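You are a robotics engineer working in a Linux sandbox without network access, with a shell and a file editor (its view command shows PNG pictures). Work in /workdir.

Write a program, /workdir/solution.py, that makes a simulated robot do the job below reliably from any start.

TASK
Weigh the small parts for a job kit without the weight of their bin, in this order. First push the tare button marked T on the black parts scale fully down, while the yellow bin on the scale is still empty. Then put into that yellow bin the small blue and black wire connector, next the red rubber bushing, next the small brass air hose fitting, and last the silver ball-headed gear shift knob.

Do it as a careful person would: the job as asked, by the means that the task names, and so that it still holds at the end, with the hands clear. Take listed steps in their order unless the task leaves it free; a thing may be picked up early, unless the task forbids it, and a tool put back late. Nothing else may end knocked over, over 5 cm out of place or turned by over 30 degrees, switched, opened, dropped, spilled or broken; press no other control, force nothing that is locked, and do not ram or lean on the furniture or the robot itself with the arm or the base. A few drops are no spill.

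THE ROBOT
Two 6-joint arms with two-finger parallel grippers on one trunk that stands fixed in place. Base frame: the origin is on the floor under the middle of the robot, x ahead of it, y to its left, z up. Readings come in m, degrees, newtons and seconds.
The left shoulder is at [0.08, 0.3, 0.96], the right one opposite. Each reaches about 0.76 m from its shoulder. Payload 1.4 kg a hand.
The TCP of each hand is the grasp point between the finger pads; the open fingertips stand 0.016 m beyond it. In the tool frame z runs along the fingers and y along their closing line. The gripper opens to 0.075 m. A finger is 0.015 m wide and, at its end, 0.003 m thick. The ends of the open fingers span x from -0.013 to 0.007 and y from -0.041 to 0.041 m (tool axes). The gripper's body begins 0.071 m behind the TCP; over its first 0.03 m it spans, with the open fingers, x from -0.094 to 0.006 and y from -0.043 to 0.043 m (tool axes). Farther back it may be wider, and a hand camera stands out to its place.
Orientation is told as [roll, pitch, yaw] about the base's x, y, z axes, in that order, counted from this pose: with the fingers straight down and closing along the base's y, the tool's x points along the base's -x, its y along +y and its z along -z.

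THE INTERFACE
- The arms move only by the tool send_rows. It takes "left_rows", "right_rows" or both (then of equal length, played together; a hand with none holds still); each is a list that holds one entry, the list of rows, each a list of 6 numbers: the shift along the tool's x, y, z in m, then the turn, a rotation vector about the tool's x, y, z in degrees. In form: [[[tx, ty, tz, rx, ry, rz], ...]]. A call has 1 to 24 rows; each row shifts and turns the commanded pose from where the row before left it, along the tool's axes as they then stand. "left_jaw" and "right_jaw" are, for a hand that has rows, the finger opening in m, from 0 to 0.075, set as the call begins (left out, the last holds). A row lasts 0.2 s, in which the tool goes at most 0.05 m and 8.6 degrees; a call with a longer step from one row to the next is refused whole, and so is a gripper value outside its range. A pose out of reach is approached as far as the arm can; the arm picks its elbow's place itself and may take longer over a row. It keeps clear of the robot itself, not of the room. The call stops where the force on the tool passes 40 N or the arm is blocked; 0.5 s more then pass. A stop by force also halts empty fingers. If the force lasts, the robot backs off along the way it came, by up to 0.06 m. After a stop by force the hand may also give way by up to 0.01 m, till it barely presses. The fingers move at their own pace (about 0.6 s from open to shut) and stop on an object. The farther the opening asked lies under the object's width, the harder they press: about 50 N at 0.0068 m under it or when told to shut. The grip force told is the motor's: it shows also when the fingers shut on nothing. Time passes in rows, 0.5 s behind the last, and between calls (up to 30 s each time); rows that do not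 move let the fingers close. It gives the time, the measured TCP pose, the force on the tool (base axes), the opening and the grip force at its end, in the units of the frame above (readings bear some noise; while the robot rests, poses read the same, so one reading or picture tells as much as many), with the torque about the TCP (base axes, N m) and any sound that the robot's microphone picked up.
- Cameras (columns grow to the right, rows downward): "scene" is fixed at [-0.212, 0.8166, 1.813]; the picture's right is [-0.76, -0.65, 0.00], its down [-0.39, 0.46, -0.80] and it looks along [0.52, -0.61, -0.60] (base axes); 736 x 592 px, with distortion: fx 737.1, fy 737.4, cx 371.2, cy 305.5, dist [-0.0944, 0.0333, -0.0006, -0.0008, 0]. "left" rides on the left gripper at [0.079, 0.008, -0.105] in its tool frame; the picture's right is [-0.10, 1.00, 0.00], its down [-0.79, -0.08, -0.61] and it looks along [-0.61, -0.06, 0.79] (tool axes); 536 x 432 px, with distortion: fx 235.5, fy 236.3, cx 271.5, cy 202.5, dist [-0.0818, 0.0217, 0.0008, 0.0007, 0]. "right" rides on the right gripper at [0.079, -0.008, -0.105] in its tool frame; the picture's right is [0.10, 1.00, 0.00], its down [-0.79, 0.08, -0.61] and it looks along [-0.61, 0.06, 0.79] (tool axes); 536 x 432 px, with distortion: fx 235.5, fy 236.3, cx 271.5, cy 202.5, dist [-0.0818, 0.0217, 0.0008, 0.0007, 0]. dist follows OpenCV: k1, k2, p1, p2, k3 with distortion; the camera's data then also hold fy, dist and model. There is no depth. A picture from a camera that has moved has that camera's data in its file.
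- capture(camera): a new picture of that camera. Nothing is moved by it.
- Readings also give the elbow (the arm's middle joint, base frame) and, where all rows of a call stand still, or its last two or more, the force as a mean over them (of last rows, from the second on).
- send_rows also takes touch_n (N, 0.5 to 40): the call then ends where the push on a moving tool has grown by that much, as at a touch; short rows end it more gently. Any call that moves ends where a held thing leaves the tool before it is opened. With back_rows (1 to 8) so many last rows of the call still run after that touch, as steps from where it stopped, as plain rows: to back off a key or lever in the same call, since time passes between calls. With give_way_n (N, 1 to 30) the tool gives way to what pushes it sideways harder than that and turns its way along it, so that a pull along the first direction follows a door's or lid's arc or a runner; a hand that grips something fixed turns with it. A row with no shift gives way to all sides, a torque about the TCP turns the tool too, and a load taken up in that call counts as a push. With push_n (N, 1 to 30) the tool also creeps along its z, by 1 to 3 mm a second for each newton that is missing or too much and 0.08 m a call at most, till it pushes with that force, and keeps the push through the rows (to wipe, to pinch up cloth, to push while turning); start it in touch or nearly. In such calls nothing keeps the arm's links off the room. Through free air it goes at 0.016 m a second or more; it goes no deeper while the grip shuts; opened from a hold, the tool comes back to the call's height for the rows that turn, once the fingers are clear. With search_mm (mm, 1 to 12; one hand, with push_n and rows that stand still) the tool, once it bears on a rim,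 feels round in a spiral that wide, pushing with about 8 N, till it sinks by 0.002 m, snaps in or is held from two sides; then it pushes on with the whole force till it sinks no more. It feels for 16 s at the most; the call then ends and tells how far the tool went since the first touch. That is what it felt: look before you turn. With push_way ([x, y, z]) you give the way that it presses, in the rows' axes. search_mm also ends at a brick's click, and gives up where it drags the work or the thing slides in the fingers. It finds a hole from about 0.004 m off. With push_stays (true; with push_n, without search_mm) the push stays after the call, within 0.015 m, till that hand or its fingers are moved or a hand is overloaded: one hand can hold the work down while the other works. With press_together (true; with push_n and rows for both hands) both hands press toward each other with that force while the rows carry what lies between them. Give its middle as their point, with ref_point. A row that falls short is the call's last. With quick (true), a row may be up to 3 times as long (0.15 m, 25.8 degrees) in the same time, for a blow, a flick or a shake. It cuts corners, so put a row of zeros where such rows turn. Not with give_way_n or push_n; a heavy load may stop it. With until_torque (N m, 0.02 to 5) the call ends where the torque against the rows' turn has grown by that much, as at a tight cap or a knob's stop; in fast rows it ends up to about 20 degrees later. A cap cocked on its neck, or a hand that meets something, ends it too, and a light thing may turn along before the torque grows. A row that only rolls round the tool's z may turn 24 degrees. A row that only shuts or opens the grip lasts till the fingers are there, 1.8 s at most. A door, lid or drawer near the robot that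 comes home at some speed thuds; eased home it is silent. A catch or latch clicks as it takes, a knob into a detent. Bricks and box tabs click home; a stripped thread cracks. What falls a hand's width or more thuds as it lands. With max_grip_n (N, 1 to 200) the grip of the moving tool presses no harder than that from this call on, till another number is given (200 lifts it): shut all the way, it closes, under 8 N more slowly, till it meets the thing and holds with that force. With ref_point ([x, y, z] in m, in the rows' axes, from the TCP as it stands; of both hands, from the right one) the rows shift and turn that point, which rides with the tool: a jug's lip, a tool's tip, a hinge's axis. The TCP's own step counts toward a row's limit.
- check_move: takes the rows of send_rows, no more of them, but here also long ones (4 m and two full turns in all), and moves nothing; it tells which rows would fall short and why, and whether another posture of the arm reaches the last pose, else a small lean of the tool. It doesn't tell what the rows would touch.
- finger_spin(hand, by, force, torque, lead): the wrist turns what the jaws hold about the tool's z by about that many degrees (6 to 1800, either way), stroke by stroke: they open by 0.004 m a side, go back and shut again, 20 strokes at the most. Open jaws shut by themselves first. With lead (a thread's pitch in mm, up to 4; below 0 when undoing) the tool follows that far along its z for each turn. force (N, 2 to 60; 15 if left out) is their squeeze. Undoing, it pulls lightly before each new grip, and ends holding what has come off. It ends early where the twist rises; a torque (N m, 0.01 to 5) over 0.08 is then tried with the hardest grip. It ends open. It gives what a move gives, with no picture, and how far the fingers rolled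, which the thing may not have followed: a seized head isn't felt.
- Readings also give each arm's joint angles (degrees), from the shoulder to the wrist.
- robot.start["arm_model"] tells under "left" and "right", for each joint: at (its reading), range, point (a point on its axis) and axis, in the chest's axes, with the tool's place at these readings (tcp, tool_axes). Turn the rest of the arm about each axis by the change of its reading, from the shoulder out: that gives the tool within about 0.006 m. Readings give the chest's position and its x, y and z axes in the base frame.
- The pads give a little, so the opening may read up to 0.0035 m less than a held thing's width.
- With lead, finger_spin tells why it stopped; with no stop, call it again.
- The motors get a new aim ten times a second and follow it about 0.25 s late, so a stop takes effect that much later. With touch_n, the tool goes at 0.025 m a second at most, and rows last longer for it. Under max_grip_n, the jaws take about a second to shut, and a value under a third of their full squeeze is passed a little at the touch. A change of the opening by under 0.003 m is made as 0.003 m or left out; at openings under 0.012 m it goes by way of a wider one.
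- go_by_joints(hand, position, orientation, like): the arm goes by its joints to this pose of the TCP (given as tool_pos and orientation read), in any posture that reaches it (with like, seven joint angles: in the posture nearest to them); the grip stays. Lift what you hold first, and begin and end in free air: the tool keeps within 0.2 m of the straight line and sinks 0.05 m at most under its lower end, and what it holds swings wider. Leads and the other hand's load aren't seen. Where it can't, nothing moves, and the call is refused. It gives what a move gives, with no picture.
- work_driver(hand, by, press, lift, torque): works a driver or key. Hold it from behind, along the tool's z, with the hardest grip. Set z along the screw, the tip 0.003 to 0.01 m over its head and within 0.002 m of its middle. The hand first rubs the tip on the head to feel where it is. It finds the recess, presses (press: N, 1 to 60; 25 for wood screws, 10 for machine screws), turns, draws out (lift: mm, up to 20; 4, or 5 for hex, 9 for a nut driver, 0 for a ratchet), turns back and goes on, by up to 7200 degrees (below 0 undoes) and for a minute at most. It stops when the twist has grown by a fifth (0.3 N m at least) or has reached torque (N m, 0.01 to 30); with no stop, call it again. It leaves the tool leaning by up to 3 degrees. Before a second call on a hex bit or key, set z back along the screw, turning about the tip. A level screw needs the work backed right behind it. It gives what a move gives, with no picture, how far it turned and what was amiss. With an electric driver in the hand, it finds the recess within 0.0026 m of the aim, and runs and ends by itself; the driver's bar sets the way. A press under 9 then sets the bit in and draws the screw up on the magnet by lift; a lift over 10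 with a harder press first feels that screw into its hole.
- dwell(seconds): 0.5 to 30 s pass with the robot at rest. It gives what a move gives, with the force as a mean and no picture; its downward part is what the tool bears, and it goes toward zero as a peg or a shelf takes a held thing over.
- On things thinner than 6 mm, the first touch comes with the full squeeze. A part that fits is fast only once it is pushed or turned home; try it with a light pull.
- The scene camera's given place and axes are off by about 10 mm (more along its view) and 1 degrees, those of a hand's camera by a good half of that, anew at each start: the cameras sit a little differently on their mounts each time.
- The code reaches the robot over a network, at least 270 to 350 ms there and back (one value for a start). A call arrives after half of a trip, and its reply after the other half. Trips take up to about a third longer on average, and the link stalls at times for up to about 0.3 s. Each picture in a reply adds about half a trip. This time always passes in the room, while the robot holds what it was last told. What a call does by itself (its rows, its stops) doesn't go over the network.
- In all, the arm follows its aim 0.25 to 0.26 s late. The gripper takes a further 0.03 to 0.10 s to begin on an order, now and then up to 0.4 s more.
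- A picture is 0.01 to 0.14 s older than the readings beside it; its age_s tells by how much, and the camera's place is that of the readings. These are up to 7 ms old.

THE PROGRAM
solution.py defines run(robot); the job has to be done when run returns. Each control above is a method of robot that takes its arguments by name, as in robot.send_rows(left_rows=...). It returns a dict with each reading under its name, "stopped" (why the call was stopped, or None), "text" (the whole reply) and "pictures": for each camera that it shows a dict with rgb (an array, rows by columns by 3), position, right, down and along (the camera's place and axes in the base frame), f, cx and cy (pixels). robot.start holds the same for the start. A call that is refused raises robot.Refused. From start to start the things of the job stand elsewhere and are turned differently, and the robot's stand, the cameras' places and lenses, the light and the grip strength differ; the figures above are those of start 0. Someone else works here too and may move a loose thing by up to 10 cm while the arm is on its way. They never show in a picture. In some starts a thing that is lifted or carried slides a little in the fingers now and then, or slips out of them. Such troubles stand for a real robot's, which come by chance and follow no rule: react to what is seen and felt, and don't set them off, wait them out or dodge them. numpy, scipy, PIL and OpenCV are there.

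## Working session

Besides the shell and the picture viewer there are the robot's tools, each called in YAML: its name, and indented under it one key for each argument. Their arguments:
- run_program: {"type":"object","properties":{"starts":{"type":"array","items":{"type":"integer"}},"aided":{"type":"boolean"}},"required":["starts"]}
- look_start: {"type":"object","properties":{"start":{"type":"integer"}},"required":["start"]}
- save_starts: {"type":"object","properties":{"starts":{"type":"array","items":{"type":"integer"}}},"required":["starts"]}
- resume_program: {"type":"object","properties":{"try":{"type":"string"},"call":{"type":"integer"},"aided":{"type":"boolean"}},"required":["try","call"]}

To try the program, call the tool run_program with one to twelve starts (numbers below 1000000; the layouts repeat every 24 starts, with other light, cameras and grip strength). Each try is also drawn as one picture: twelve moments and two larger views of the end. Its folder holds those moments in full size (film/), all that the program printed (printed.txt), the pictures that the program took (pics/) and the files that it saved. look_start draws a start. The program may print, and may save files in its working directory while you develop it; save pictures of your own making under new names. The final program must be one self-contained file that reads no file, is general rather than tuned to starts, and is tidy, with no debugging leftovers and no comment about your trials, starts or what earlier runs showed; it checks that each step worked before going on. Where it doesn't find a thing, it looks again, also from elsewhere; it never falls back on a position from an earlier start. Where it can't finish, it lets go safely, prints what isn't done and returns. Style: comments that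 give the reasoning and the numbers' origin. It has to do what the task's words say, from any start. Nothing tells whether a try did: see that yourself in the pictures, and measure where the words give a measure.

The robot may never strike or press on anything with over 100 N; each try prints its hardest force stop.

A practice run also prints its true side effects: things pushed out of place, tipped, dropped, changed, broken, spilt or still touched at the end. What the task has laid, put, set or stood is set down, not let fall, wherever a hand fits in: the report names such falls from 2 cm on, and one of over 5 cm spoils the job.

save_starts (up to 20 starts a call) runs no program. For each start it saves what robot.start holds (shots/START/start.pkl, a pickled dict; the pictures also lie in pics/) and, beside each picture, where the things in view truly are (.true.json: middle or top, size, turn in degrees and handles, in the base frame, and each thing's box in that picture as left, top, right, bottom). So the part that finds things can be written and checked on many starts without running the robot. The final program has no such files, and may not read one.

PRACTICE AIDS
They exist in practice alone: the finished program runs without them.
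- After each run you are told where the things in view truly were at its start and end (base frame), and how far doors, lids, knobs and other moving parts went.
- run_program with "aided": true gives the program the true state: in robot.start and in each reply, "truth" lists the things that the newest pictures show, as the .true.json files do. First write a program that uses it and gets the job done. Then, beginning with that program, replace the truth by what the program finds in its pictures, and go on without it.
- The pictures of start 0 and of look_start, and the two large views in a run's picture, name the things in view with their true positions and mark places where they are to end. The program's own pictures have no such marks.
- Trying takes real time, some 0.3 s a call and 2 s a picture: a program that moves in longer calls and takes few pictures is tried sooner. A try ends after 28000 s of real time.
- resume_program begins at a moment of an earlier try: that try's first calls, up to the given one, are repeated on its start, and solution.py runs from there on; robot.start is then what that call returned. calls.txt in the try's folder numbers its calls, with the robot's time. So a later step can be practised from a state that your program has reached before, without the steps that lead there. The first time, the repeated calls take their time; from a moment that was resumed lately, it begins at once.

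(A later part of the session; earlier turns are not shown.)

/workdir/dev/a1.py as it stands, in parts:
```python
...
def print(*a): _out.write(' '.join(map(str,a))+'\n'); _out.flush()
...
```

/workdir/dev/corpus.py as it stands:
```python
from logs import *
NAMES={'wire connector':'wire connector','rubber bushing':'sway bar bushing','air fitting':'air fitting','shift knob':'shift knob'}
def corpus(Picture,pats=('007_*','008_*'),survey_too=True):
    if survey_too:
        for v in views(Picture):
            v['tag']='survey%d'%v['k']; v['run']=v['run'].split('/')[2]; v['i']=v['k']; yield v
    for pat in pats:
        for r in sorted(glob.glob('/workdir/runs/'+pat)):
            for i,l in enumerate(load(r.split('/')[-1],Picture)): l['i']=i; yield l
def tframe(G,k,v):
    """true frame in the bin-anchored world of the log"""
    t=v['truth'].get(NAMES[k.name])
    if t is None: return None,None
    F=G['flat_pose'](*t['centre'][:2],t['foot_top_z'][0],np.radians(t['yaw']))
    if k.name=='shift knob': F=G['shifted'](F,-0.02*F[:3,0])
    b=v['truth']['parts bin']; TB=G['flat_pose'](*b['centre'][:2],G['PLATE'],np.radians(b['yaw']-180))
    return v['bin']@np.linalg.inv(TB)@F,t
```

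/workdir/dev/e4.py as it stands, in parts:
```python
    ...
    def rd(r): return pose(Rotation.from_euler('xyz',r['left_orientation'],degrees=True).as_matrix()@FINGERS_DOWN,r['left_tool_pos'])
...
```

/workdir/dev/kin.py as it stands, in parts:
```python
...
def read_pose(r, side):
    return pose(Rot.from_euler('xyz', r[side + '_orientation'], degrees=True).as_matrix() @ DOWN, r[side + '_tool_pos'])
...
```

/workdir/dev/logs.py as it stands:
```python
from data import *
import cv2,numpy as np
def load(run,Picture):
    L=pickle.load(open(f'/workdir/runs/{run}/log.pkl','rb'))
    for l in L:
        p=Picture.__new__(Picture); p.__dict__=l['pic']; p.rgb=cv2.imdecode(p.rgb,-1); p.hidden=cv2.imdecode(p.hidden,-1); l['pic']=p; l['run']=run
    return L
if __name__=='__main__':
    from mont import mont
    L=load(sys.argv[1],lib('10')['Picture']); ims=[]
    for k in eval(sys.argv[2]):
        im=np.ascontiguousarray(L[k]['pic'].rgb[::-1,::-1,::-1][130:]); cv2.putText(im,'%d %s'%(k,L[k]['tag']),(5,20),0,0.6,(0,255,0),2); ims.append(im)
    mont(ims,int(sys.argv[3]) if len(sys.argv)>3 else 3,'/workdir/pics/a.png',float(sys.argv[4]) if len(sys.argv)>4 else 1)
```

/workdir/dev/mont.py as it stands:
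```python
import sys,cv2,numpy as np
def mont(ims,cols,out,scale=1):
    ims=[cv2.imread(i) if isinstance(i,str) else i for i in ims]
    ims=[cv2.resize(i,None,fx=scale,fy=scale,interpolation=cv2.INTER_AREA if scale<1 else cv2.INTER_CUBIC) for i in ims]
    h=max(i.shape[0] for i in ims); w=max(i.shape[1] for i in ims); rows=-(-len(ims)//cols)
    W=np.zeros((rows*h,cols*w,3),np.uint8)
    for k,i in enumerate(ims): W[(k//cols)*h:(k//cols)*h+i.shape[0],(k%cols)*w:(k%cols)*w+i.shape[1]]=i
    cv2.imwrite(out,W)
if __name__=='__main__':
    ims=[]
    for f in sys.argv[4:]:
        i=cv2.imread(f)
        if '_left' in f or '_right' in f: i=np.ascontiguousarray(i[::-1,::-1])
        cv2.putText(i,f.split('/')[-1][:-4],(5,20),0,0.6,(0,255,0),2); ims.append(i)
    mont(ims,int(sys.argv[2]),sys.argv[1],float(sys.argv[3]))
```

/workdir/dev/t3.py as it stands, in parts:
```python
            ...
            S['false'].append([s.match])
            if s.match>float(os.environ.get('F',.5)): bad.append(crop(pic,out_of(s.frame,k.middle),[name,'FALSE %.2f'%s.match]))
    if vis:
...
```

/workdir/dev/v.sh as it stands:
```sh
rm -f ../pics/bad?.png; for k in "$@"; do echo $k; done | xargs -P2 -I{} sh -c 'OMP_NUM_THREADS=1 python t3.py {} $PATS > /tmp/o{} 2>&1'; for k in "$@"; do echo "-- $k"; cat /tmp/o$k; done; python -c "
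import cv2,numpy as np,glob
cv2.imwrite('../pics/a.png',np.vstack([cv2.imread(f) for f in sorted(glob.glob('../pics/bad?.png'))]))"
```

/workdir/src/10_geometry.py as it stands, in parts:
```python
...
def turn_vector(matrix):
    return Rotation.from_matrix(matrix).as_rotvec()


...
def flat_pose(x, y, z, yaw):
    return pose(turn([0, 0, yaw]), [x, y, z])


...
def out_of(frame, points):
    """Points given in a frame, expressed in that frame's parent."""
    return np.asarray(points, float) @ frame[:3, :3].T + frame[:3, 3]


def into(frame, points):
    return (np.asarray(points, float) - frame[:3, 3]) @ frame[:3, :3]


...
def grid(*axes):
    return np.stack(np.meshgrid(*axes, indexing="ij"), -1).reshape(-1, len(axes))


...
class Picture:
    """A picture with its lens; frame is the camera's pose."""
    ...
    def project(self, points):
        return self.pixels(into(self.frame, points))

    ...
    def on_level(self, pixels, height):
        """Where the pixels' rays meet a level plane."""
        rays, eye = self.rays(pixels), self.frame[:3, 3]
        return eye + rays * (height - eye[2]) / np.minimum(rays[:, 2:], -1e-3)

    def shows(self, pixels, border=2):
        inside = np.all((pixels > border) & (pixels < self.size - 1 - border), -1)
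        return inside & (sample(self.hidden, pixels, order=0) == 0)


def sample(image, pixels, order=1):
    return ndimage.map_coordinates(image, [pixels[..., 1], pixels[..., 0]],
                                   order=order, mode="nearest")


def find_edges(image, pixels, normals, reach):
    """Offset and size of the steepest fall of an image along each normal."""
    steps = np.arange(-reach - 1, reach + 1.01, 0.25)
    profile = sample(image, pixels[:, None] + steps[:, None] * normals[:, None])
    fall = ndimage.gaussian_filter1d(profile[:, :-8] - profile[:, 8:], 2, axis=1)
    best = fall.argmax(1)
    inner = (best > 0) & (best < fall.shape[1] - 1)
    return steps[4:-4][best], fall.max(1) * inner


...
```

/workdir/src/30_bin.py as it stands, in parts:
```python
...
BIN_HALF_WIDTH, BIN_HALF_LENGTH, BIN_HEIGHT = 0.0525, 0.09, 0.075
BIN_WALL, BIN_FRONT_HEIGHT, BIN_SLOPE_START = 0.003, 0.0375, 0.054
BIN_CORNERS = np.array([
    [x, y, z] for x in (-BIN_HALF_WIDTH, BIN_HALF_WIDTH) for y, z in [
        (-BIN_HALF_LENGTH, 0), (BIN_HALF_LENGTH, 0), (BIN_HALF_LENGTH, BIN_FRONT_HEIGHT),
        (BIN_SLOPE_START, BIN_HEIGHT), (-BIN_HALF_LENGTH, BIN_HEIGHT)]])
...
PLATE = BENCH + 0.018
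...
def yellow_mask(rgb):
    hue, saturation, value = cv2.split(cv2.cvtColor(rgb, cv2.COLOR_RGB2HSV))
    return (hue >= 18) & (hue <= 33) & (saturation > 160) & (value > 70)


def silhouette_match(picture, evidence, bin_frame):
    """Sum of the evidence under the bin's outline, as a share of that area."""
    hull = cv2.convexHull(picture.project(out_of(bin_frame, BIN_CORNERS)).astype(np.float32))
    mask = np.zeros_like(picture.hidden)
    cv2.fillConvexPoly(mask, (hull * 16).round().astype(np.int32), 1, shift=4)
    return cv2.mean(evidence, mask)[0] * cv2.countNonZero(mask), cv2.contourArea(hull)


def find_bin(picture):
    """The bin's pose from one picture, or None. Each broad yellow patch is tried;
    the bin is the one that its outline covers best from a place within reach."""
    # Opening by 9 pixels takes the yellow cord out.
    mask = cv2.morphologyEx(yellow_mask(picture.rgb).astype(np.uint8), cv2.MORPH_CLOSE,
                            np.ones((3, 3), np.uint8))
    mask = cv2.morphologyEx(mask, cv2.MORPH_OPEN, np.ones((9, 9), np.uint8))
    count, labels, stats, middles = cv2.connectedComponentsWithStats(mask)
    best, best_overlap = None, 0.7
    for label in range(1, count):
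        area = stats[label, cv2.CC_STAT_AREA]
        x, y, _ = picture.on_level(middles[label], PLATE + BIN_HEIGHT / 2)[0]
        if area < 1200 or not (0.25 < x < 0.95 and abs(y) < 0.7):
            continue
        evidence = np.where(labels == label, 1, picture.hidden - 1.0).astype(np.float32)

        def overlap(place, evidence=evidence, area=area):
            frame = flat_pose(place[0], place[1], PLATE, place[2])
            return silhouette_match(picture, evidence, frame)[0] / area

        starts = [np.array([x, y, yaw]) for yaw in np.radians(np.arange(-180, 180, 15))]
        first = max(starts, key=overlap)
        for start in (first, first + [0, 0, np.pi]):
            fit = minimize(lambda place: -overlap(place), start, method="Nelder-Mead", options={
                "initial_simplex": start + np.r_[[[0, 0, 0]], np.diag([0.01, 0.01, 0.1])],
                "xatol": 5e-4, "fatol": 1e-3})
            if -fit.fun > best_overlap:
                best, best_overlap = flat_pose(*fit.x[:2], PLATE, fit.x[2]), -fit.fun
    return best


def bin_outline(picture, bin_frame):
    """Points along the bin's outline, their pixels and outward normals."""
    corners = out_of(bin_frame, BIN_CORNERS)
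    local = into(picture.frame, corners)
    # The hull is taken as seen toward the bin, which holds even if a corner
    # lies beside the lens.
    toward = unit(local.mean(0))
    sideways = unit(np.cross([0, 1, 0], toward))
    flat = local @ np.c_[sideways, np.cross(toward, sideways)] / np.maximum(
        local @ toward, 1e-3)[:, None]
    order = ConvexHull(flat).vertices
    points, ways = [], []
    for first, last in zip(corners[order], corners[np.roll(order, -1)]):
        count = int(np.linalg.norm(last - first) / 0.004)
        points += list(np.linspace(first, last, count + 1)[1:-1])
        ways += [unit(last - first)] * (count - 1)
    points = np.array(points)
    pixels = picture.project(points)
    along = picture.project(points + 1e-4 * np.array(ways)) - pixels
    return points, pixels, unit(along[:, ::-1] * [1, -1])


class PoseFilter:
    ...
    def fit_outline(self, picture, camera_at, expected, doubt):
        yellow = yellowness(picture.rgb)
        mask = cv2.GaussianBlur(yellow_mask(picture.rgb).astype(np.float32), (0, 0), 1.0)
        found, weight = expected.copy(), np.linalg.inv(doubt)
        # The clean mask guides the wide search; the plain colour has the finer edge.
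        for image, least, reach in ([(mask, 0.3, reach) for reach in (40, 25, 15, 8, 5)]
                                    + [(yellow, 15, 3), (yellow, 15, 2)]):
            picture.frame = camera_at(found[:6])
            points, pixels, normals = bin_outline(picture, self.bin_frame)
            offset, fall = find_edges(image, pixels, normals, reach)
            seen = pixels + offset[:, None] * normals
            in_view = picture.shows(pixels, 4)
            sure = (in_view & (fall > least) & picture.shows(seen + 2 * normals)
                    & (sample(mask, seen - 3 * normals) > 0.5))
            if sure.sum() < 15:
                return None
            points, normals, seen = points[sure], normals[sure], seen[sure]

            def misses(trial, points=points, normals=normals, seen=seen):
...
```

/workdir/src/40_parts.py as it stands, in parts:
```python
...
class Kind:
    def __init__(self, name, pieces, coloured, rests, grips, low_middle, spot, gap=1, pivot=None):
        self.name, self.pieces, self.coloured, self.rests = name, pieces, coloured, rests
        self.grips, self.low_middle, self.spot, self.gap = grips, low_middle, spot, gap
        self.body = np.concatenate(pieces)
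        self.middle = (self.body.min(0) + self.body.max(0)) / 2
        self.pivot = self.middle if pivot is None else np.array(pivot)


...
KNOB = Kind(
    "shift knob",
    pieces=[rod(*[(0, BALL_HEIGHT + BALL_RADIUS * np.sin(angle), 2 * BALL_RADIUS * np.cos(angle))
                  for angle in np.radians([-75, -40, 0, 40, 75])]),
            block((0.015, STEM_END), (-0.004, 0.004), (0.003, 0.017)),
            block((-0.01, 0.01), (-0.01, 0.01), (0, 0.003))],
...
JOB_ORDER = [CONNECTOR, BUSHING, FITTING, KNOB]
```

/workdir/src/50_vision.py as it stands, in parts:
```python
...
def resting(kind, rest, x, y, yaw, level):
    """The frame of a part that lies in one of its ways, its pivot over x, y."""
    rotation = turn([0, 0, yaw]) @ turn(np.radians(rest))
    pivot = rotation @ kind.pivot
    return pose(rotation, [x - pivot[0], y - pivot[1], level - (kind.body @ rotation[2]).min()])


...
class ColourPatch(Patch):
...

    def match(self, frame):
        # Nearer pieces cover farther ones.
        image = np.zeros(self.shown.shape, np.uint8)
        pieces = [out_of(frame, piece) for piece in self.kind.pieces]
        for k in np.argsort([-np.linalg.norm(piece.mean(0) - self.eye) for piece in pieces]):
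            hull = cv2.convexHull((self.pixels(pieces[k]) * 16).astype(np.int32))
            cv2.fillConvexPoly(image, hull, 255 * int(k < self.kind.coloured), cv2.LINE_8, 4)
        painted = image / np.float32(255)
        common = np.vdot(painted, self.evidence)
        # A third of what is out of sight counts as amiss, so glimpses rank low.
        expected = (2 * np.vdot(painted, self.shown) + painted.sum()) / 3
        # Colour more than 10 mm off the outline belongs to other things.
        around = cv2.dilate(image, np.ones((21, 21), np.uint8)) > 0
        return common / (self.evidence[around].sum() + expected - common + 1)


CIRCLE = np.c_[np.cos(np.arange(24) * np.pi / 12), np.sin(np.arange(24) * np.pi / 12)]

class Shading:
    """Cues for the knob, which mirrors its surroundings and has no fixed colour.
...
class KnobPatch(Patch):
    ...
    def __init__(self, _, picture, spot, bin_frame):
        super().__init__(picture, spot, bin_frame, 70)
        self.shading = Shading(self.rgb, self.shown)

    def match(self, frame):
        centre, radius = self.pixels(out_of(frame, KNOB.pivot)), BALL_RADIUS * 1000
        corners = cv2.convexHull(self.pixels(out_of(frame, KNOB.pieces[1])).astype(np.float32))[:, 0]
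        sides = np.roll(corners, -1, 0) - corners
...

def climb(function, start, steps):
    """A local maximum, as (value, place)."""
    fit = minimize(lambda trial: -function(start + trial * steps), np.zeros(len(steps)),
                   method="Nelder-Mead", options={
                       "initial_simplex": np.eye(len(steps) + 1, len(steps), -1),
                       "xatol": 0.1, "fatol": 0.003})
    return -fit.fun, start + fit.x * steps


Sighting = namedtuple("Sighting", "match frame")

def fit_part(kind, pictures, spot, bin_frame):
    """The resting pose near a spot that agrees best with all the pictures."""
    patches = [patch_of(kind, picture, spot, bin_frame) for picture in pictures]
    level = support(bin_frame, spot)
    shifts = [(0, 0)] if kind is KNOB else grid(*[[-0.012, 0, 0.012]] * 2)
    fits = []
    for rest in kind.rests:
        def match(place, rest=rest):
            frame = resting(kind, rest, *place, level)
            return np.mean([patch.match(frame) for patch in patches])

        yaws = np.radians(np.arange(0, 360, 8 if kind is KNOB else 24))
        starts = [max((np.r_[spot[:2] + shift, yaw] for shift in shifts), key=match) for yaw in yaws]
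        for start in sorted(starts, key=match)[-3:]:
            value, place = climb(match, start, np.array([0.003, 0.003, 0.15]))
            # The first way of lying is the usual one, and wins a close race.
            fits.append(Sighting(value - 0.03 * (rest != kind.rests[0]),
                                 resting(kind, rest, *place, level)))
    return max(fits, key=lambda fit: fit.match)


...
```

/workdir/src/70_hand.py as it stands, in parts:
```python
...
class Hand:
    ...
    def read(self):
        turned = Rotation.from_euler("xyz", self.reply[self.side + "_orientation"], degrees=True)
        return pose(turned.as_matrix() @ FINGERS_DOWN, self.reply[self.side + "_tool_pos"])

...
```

View /workdir/pics/a.png

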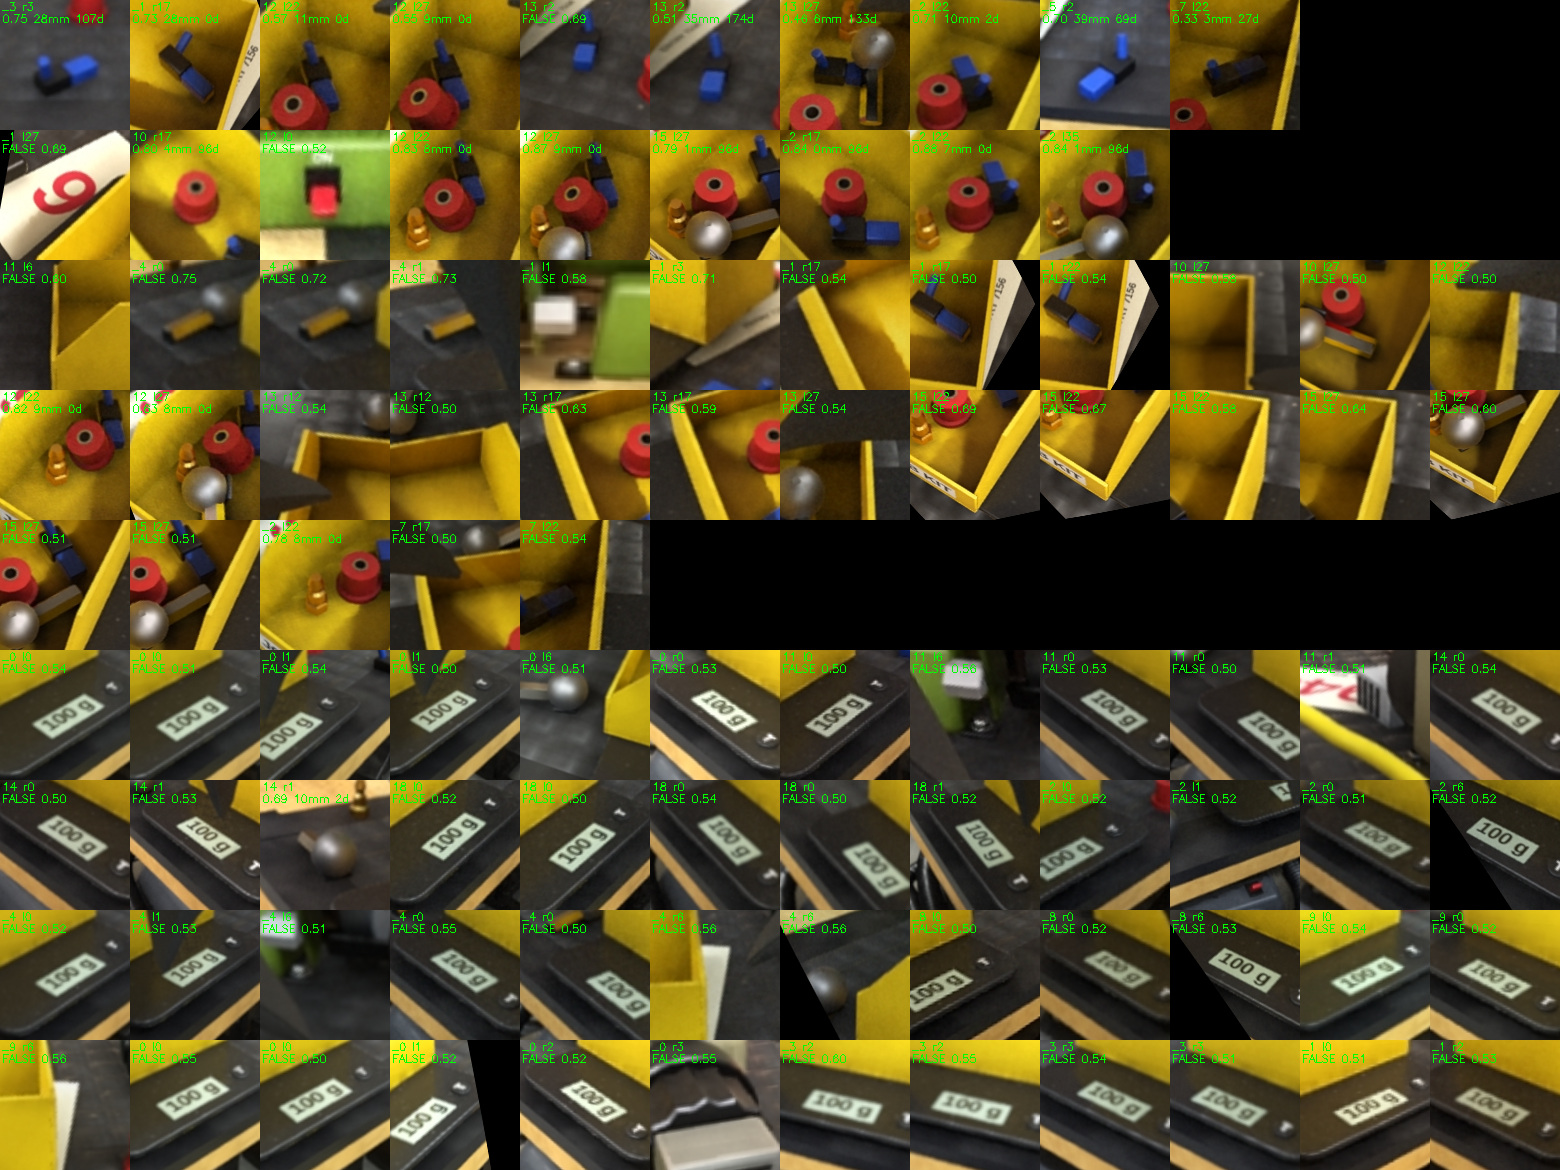

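```bash
cd /workdir && python - <<'EOF'
p='/workdir/src/50_vision.py'; s=open(p).read()
s=s.replace('''    def match(self, frame):
        # Nearer pieces cover farther ones.
        image =''','''    def paint(self, frame):
        """Where the part shows its colour; nearer pieces cover farther ones."""
        image =''')
a=s.index("            cv2.fillConvexPoly(image, hull, 255"); b=s.index("CIRCLE = ")
s=s[:a]+'''            cv2.fillConvexPoly(image, hull, int(k < self.kind.coloured), shift=4)
        return image.astype(np.float32)

    def pull(self, frame):
        """The level shift, of up to 25 mm, that lays the part on the most colour."""
        cover = cv2.matchTemplate(np.pad(self.evidence, 25), self.paint(frame), cv2.TM_CCORR)
        ray = self.axes @ np.r_[(np.array(cv2.minMaxLoc(cover)[3]) - 25) / 1000, self.distance]
        straight = self.axes[:, 2] * self.distance
        return (ray * straight[2] / ray[2] - straight)[:2]

    def match(self, frame):
        painted = self.paint(frame)
        common = np.vdot(painted, self.evidence)
        # A third of what is out of sight counts as amiss, so glimpses rank low.
        expected = (2 * np.vdot(painted, self.shown) + painted.sum()) / 3
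        around = cv2.dilate(painted, np.ones((2 * self.kind.halo + 1,) * 2, np.uint8))
        return common / (np.vdot(around, self.evidence) + expected - common + 1)


'''+s[b:]
s=s.replace('''        self.shading = Shading(self.rgb, self.shown)
''','''        self.shading = Shading(self.rgb, self.shown)

    def pull(self, _):
        return np.zeros(2)
''')
s=s.replace("    shifts = [(0, 0)] if kind is KNOB else grid(*[[-0.012, 0, 0.012]] * 2)\n","")
s=s.replace('''        yaws = np.radians(np.arange(0, 360, 8 if kind is KNOB else 24))
        starts = [max((np.r_[spot[:2] + shift, yaw] for shift in shifts), key=match) for yaw in yaws]
''','''        starts = [np.r_[spot[:2] + patches[-1].pull(resting(kind, rest, *spot[:2], yaw, level)), yaw]
                  for yaw in np.radians(np.arange(0, 360, 10))]
''')
open(p,'w').write(s)
p='/workdir/src/40_parts.py'; s=open(p).read()
s=s.replace("gap=1, pivot=None","gap=1, halo=30, pivot=None").replace("self.spot, self.gap = grips, low_middle, spot, gap","self.spot = grips, low_middle, spot\n        self.gap, self.halo = gap, halo").replace("gap=7)","gap=7, halo=10)")
open(p,'w').write(s)
EOF
cd dev; sed -i "s/os.environ.get('F',.5)/os.environ.get('F',.62)/" t3.py; sh v.sh 0 2; cat > g8.py <<'EOF'
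from corpus import *; G=lib('50'); globals().update(G)
from mont import mont
ims=[]
for r,i in eval(sys.argv[1]):
    l=load(r,Picture)[i]; pic=l['pic']; im=cv2.resize(pic.rgb[:,:,::-1].copy(),None,fx=2,fy=2,interpolation=cv2.INTER_CUBIC)
    pts,px,n=bin_outline(pic,l['bin'])
    for p in px: cv2.circle(im,tuple((p*2+.5).round().astype(int)),1,(255,0,255),-1)
    for k in JOB_ORDER:
        F,t=tframe(G,k,l)
        if F is not None:
            for p in pic.project(out_of(F,k.body)): cv2.circle(im,tuple((p*2+.5).round().astype(int)),0,(0,255,0),-1)
    c=(np.median(px,0)*2).astype(int); im=np.pad(im,((300,300),(300,300),(0,0)))[c[1]+40:c[1]+560,c[0]+40:c[0]+560].copy(); cv2.putText(im,'%s %d n%d'%(r,i,pic.bin_points),(5,20),0,.6,(0,255,0),2); ims.append(im)
mont(ims,3,'../pics/a.png')
EOF
python g8.py "[('008_start12',22),('008_start2',22),('008_start13',27)]"
```

```text
-- 0
bench 41 match [0.71 0.74 0.83 0.88 0.89] mm [1.6 2.6 3.4] deg [3. 4. 9.]
false 4 match [0.23 0.24 0.29 0.41 0.43]
hover 22 match [0.67 0.68 0.81 0.85 0.86] mm [1.3 2.  3.8] deg [0. 0. 0.]
bin 31 match [0.33 0.5  0.63 0.77 0.78] mm [ 1.5  6.3 11.2] deg [  3.   8. 129.]
s/pic 0.36 bad 5
-- 2
bench 27 match [0.69 0.7  0.82 0.85 0.9 ] mm [2.2 2.9 4.2] deg [0. 0. 0.]
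false 129 match [0.   0.1  0.39 0.62 0.75]
hover 20 match [0.77 0.78 0.86 0.89 0.89] mm [1.7 2.5 3.5] deg [0. 0. 0.]
bin 15 match [0.63 0.7  0.82 0.9  0.91] mm [1.9 8.2 9.1] deg [0. 0. 0.]
s/pic 0.22 bad 10
```

View /workdir/pics/a.png

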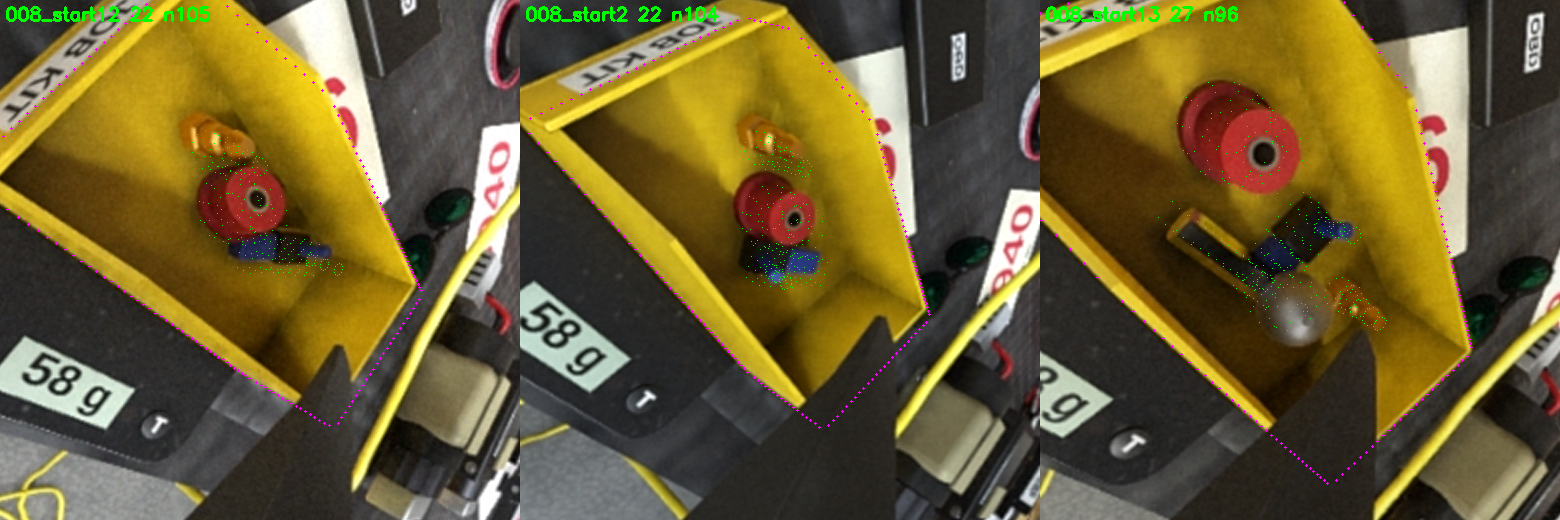

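```bash
cd /workdir && python - <<'EOF'
p='/workdir/src/10_geometry.py'; s=open(p).read()
s=s.replace('''def find_edges(image, pixels, normals, reach):
    """Offset and size of the steepest fall of an image along each normal."""
''','''def find_edges(image, pixels, normals, reach, outermost=False):
    """Offset and size of the steepest fall of an image along each normal. Where
    outermost is set, a fall does not count if the image rises again beyond it."""
''')
s=s.replace('''    fall = ndimage.gaussian''','''    profile = np.where(np.reshape(outermost, (-1, 1)),
                       np.maximum.accumulate(profile[:, ::-1], 1)[:, ::-1], profile)
    fall = ndimage.gaussian''')
open(p,'w').write(s)
p='/workdir/src/30_bin.py'; s=open(p).read()
s=s.replace('''            offset, fall = find_edges(image, pixels, normals, reach)
''','''            # The label on the front has edges of its own, just inside the bin's.
            on_front = into(self.bin_frame, points)[:, 1] > BIN_SLOPE_START
            offset, fall = find_edges(image, pixels, normals, reach, on_front)
''')
open(p,'w').write(s)
EOF
cd dev && cat > g9.py <<'EOF'
from corpus import *; G=lib('50'); globals().update(G)
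from mont import mont
ims=[]
for r in sorted(glob.glob('../runs/008_*')):
    for l in load(r.split('/')[-1],Picture):
        if l['tag'] in('button','tared') or l['tag']=='lookout' and l['side']=='right':
            pic=l['pic']; P=grid(np.arange(-0.075,-0.135,-0.0005),np.arange(0.045,-0.08,-0.0005),[0.0015]); px=pic.project(out_of(l['bin'],P)).reshape(120,-1,2).astype(np.float32)
            ims.append(cv2.remap(pic.rgb[:,:,::-1].copy(),px,None,cv2.INTER_LINEAR))
mont(ims[:24],4,'../pics/a.png')
EOF
python g9.py
```

```text
Traceback (most recent call last):
  File "/workdir/dev/g9.py", line 7, in <module>
    pic=l['pic']; P=grid(np.arange(-0.075,-0.135,-0.0005),np.arange(0.045,-0.08,-0.0005),[0.0015]); px=pic.project(out_of(l['bin'],P)).reshape(120,-1,2).astype(np.float32)
                                                                                                       ~~~~~~~~~~~~~~~~~~~~~~~~~~~~~~~~~~~~~~~^^^^^^^^^^
ValueError: cannot reshape array of size 60500 into shape (120,newaxis,2)
```

View /workdir/pics/a.png

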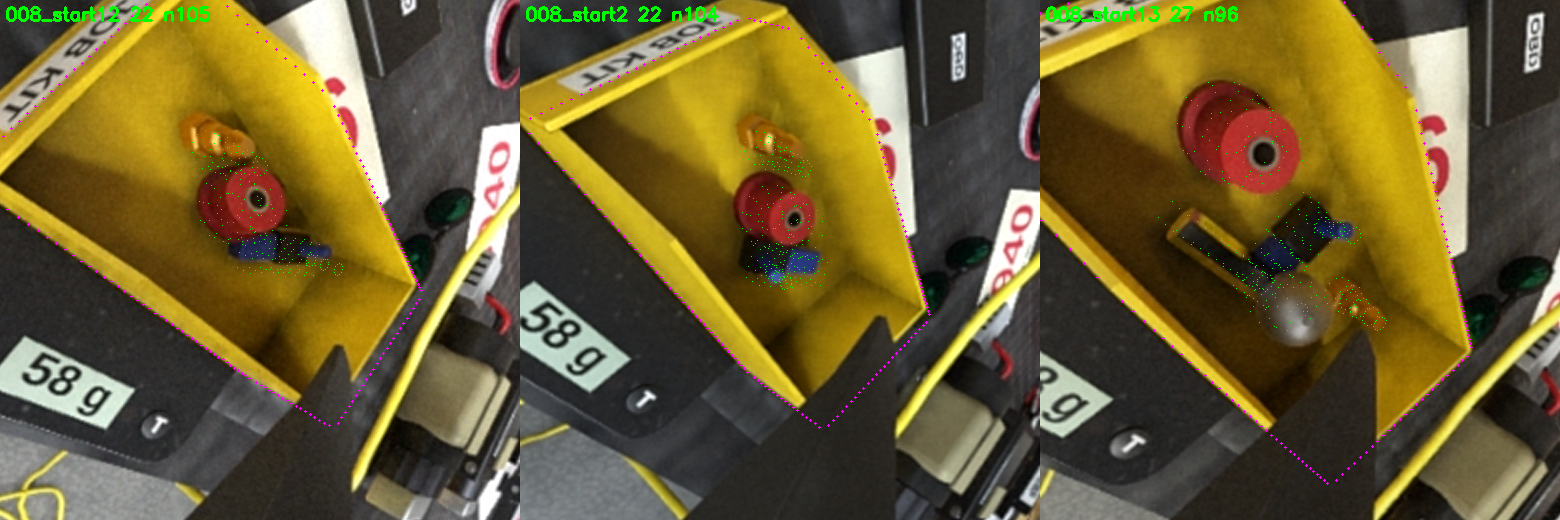

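```bash
cd /workdir/dev && sed -i 's/reshape(120,-1,2)/reshape(121,-1,2)/' g9.py && python g9.py
```

```text
(no output)
```

View /workdir/pics/a.png

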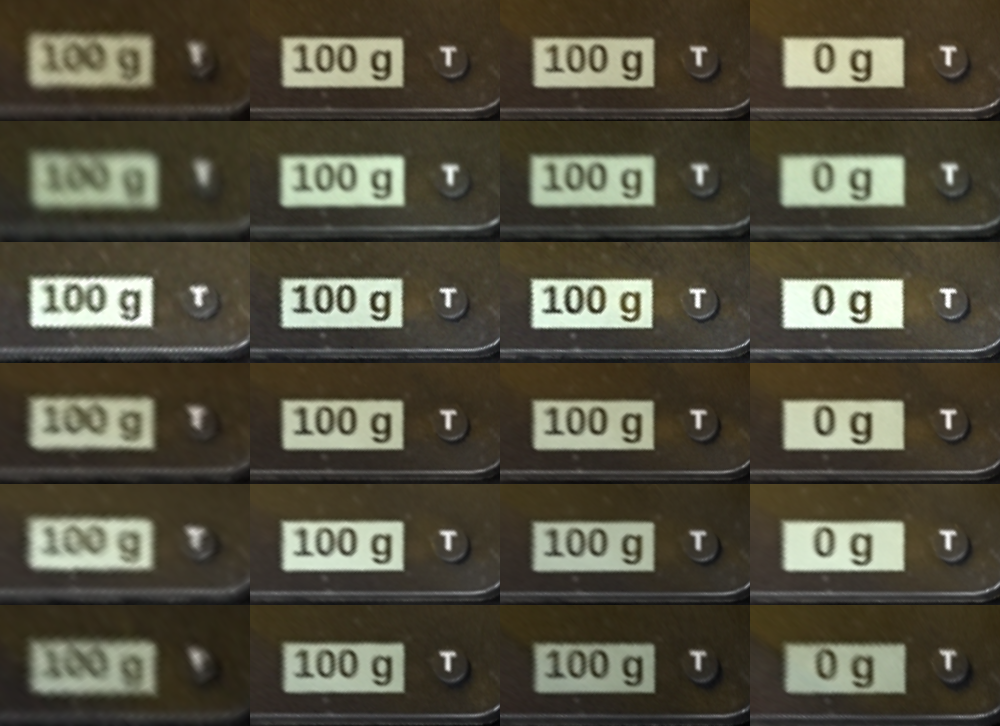

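```bash
cd /workdir && python - <<'EOF'
p='/workdir/src/30_bin.py'; s=open(p).read()
a=s.index("def silhouette_match("); b=s.index("def bin_outline(")
s=s[:a]+'''def find_bin(picture):
    """The bin's pose as one picture has it, or None. Each broad yellow patch is
    tried; the bin is the one that its outline covers best."""
    # Opening by 11 pixels takes the yellow cord out.
    mask = cv2.morphologyEx(yellow_mask(picture.rgb).astype(np.uint8), cv2.MORPH_CLOSE,
                            np.ones((3, 3), np.uint8))
    mask = cv2.morphologyEx(mask, cv2.MORPH_OPEN, np.ones((11, 11), np.uint8))
    _, labels, stats, middles = cv2.connectedComponentsWithStats(mask)
    best, best_overlap = None, 0.8
    for label in np.flatnonzero(stats[1:, cv2.CC_STAT_AREA] > 1500) + 1:
        # The hull takes the label on the front in.
        patch = cv2.fillConvexPoly(np.zeros_like(mask), cv2.convexHull(
            cv2.findNonZero((labels == label).astype(np.uint8))), 1) & (picture.hidden == 0)

        def overlap(place, patch=patch):
            corners = picture.project(out_of(flat_pose(*place), BIN_CORNERS))
            painted = cv2.fillConvexPoly(np.zeros_like(mask), cv2.convexHull(
                (corners * 16).astype(np.int32)), 1, shift=4) & (picture.hidden == 0)
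            return np.count_nonzero(painted & patch) / np.count_nonzero(painted | patch)

        x, y, _ = picture.on_level(middles[label], PLATE + BIN_HEIGHT / 2)[0]
        for yaw in np.radians(np.arange(0, 360, 45)):
            # The height is left free, since the hand's own tilt is not yet known.
            value, place = climb(overlap, np.array([x, y, PLATE, yaw]), [0.01, 0.01, 0.01, 0.15])
            if value > best_overlap and abs(place[2] - PLATE) < 0.06:
                best, best_overlap = flat_pose(*place[:2], PLATE, place[3]), value
    return best


'''+s[b:]
open(p,'w').write(s)
p='/workdir/src/50_vision.py'; s=open(p).read()
cl=s[s.index("def climb("):s.index("Sighting = ")]; s=s.replace(cl,'')
s+='''

Panel = namedtuple("Panel", "button text_width")


def read_scale(picture, bin_frame):
    """The top of the T button and the width of the display's text, or None."""
    # The strip of the plate before the bin, seen from above at 0.5 mm a pixel and
    # at the height of the button's top, 3 mm over the plate.
    xs, ys = np.arange(-0.065, -0.145, -0.0005), np.arange(0.07, -0.11, -0.0005)
    points = out_of(bin_frame, grid(xs, ys, [0.003])).reshape(len(xs), len(ys), 3)
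    pixels = picture.project(points)
    pale = sample(picture.rgb.min(2).astype(np.float32), pixels) * picture.shows(pixels)

    def seek(image, template):
        _, likeness, _, (column, row) = cv2.minMaxLoc(
            cv2.matchTemplate(image, template, cv2.TM_CCOEFF_NORMED))
        return likeness, row + len(template) // 2, column + template.shape[1] // 2

    # The display is a pale window of 24 by 61 mm on the black plate.
    window_seen, row, column = seek(pale[:, :260], np.pad(np.ones((48, 122), np.float32), 8))
    display = pale[row - 16:row + 16, column - 55:column + 56].min(0)
    ink = np.flatnonzero(display < (np.percentile(display, 95) + display.min()) / 2)
    # To its right stands a white T, 10 mm high and 9 mm wide.
    letter = np.zeros((37, 37), np.float32)
    letter[9:13, 10:27] = letter[9:28, 17:20] = 1
    letter_seen, row, offset = seek(pale[:, column + 70:], cv2.GaussianBlur(letter, (0, 0), 2))
    if window_seen < 0.55 or letter_seen < 0.6 or len(ink) == 0:
        return None
    return Panel(points[row, column + 70 + offset], np.ptp(ink) * 0.0005)
'''
open(p,'w').write(s)
open('/workdir/src/10_geometry.py','a').write('\n\n'+cl.rstrip()+'\n')
EOF
cd dev && cat > t4.py <<'EOF'
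from corpus import *; G=lib('50'); globals().update(G)
import json,time
from kin import read_pose
np.set_printoptions(precision=1,suppress=True,linewidth=170)
for r in sorted(glob.glob('../runs/00[78]_*')):
    run=r.split('/')[-1]; L=load(run,Picture); st=pickle.load(open('../shots/%s/start.pkl'%run.split('start')[1],'rb')); B=L[0]['bin']; o=[]; raw={}
    for side in('left','right'):
        f=[f for f in sorted(glob.glob(r+'/pics/*_%s.json'%side)) if not f.endswith('000_%s.json'%side)][1]; d=json.load(open(f)); l=[l for l in L if l['side']==side][0]
        told=np.linalg.inv(read_pose(st,side))@Picture(st['pictures'][side]).frame; d=dict(st['pictures'][side],**{k:d[k] for k in('position','right','down','along')}); d['rgb']=l['pic'].rgb
        p=Picture(d); rd=p.frame@np.linalg.inv(told); p.frame=rd@l['mount']; p.hidden=l['pic'].hidden; t0=time.time(); F=find_bin(p); raw[side]=(p,rd,l['mount'],F)
        o.append(None if F is None else np.r_[(F[:2,3]-B[:2,3])*1000,np.degrees(turn_vector(F[:3,:3])[2])])
    print(run,*o,'%.1fs'%(time.time()-t0),end=' | ')
    for l in L:
        if l['tag'] in('button','tared') or l['tag']=='lookout':
            P=read_scale(l['pic'],B); print(None if P is None else '%s %d'%((P.button-l['truth']['parts scale tare button']['handles'][0])[:2]*1000,P.text_width*1000),end=' ')
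    print()
EOF
python t4.py
```

```text
007_start0 [-1.4 -5.7 -2.5] [-2.   3.4  1.5] 0.1s | [ 1.  -0.5] 47 [-0.5  0.5] 47 [-0.5  0.5] 46 [-1. -0.] 46 [-0.5 -0. ] 27 
007_start3 [-12.7 -24.   -4. ] [-2.7  7.6  4.4] 0.1s | [ 0.5 -0. ] 46 [ 0. -0.] 47 [1.  0.5] 47 [ 1. -0.] 47 [1.  0.5] 28 
008_start1 [  2.2  17.4 -11.7] [ 2.1 -5.7 -4.3] 0.1s | [-0.5 -0. ] 48 [0. 1.] 46 [-1. -0.] 46 [-1. -0.] 46 [-1. -0.] 27 
008_start10 [13.1 10.  15.4] [-2.9 12.  -3.9] 0.1s | [ 0.5 -1.5] 47 [ 0.5 -2. ] 47 [ 0.5 -0.5] 46 [ 0.5 -0.5] 47 [ 0.5 -0.5] 28 
008_start12 [ 8.2 -1.2  3.5] [-4.4 -4.1 -0.8] 0.1s | [ 2. -3.] 48 [-0. -0.] 46 [-0.   0.5] 47 [-0.5  0.5] 47 [-0.5 -0. ] 27 
008_start13 [-2.8  0.7 -5.7] [-2.1  2.9  1.3] 0.1s | [-0.   0.5] 47 [-0.   0.5] 47 [-0.5 -0. ] 46 [-0.5 -0. ] 46 [-0.5 -0. ] 27 
008_start15 [ -4.  -14.6   2.1] [-3.5 -0.6  0.5] 0.1s | [-0. -0.] 47 [-0.  1.] 46 [-0.5 -0. ] 46 [-1. -0.] 46 [-0.5 -0. ] 27 
008_start2 [-2.8 -8.  -3.3] [ 54.2  -6.9 -78.8] 0.1s | [-0.5 -0. ] 47 [-1. -0.] 46 [-1. -0.] 46 [-1. -0.] 45 [-1.  -0.5] 27 
008_start5 [  0.5 -14.5  -0.2] [13.8  4.8 -2.3] 0.1s | [ 0.  -0.5] 47 [-1.  -1.5] 47 [ 0.  -0.5] 47 [ 0.  -0.5] 46 [ 0.  -0.5] 27 
008_start7 [-5.3 -4.3 -0.6] [ 6.3  4.4 -1.9] 0.1s | [ 0.5 -0.5] 47 [-0.5 -0. ] 47 [-0.5  0.5] 47 [-0.5 -0. ] 46 [-0.5  0.5] 27 
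```

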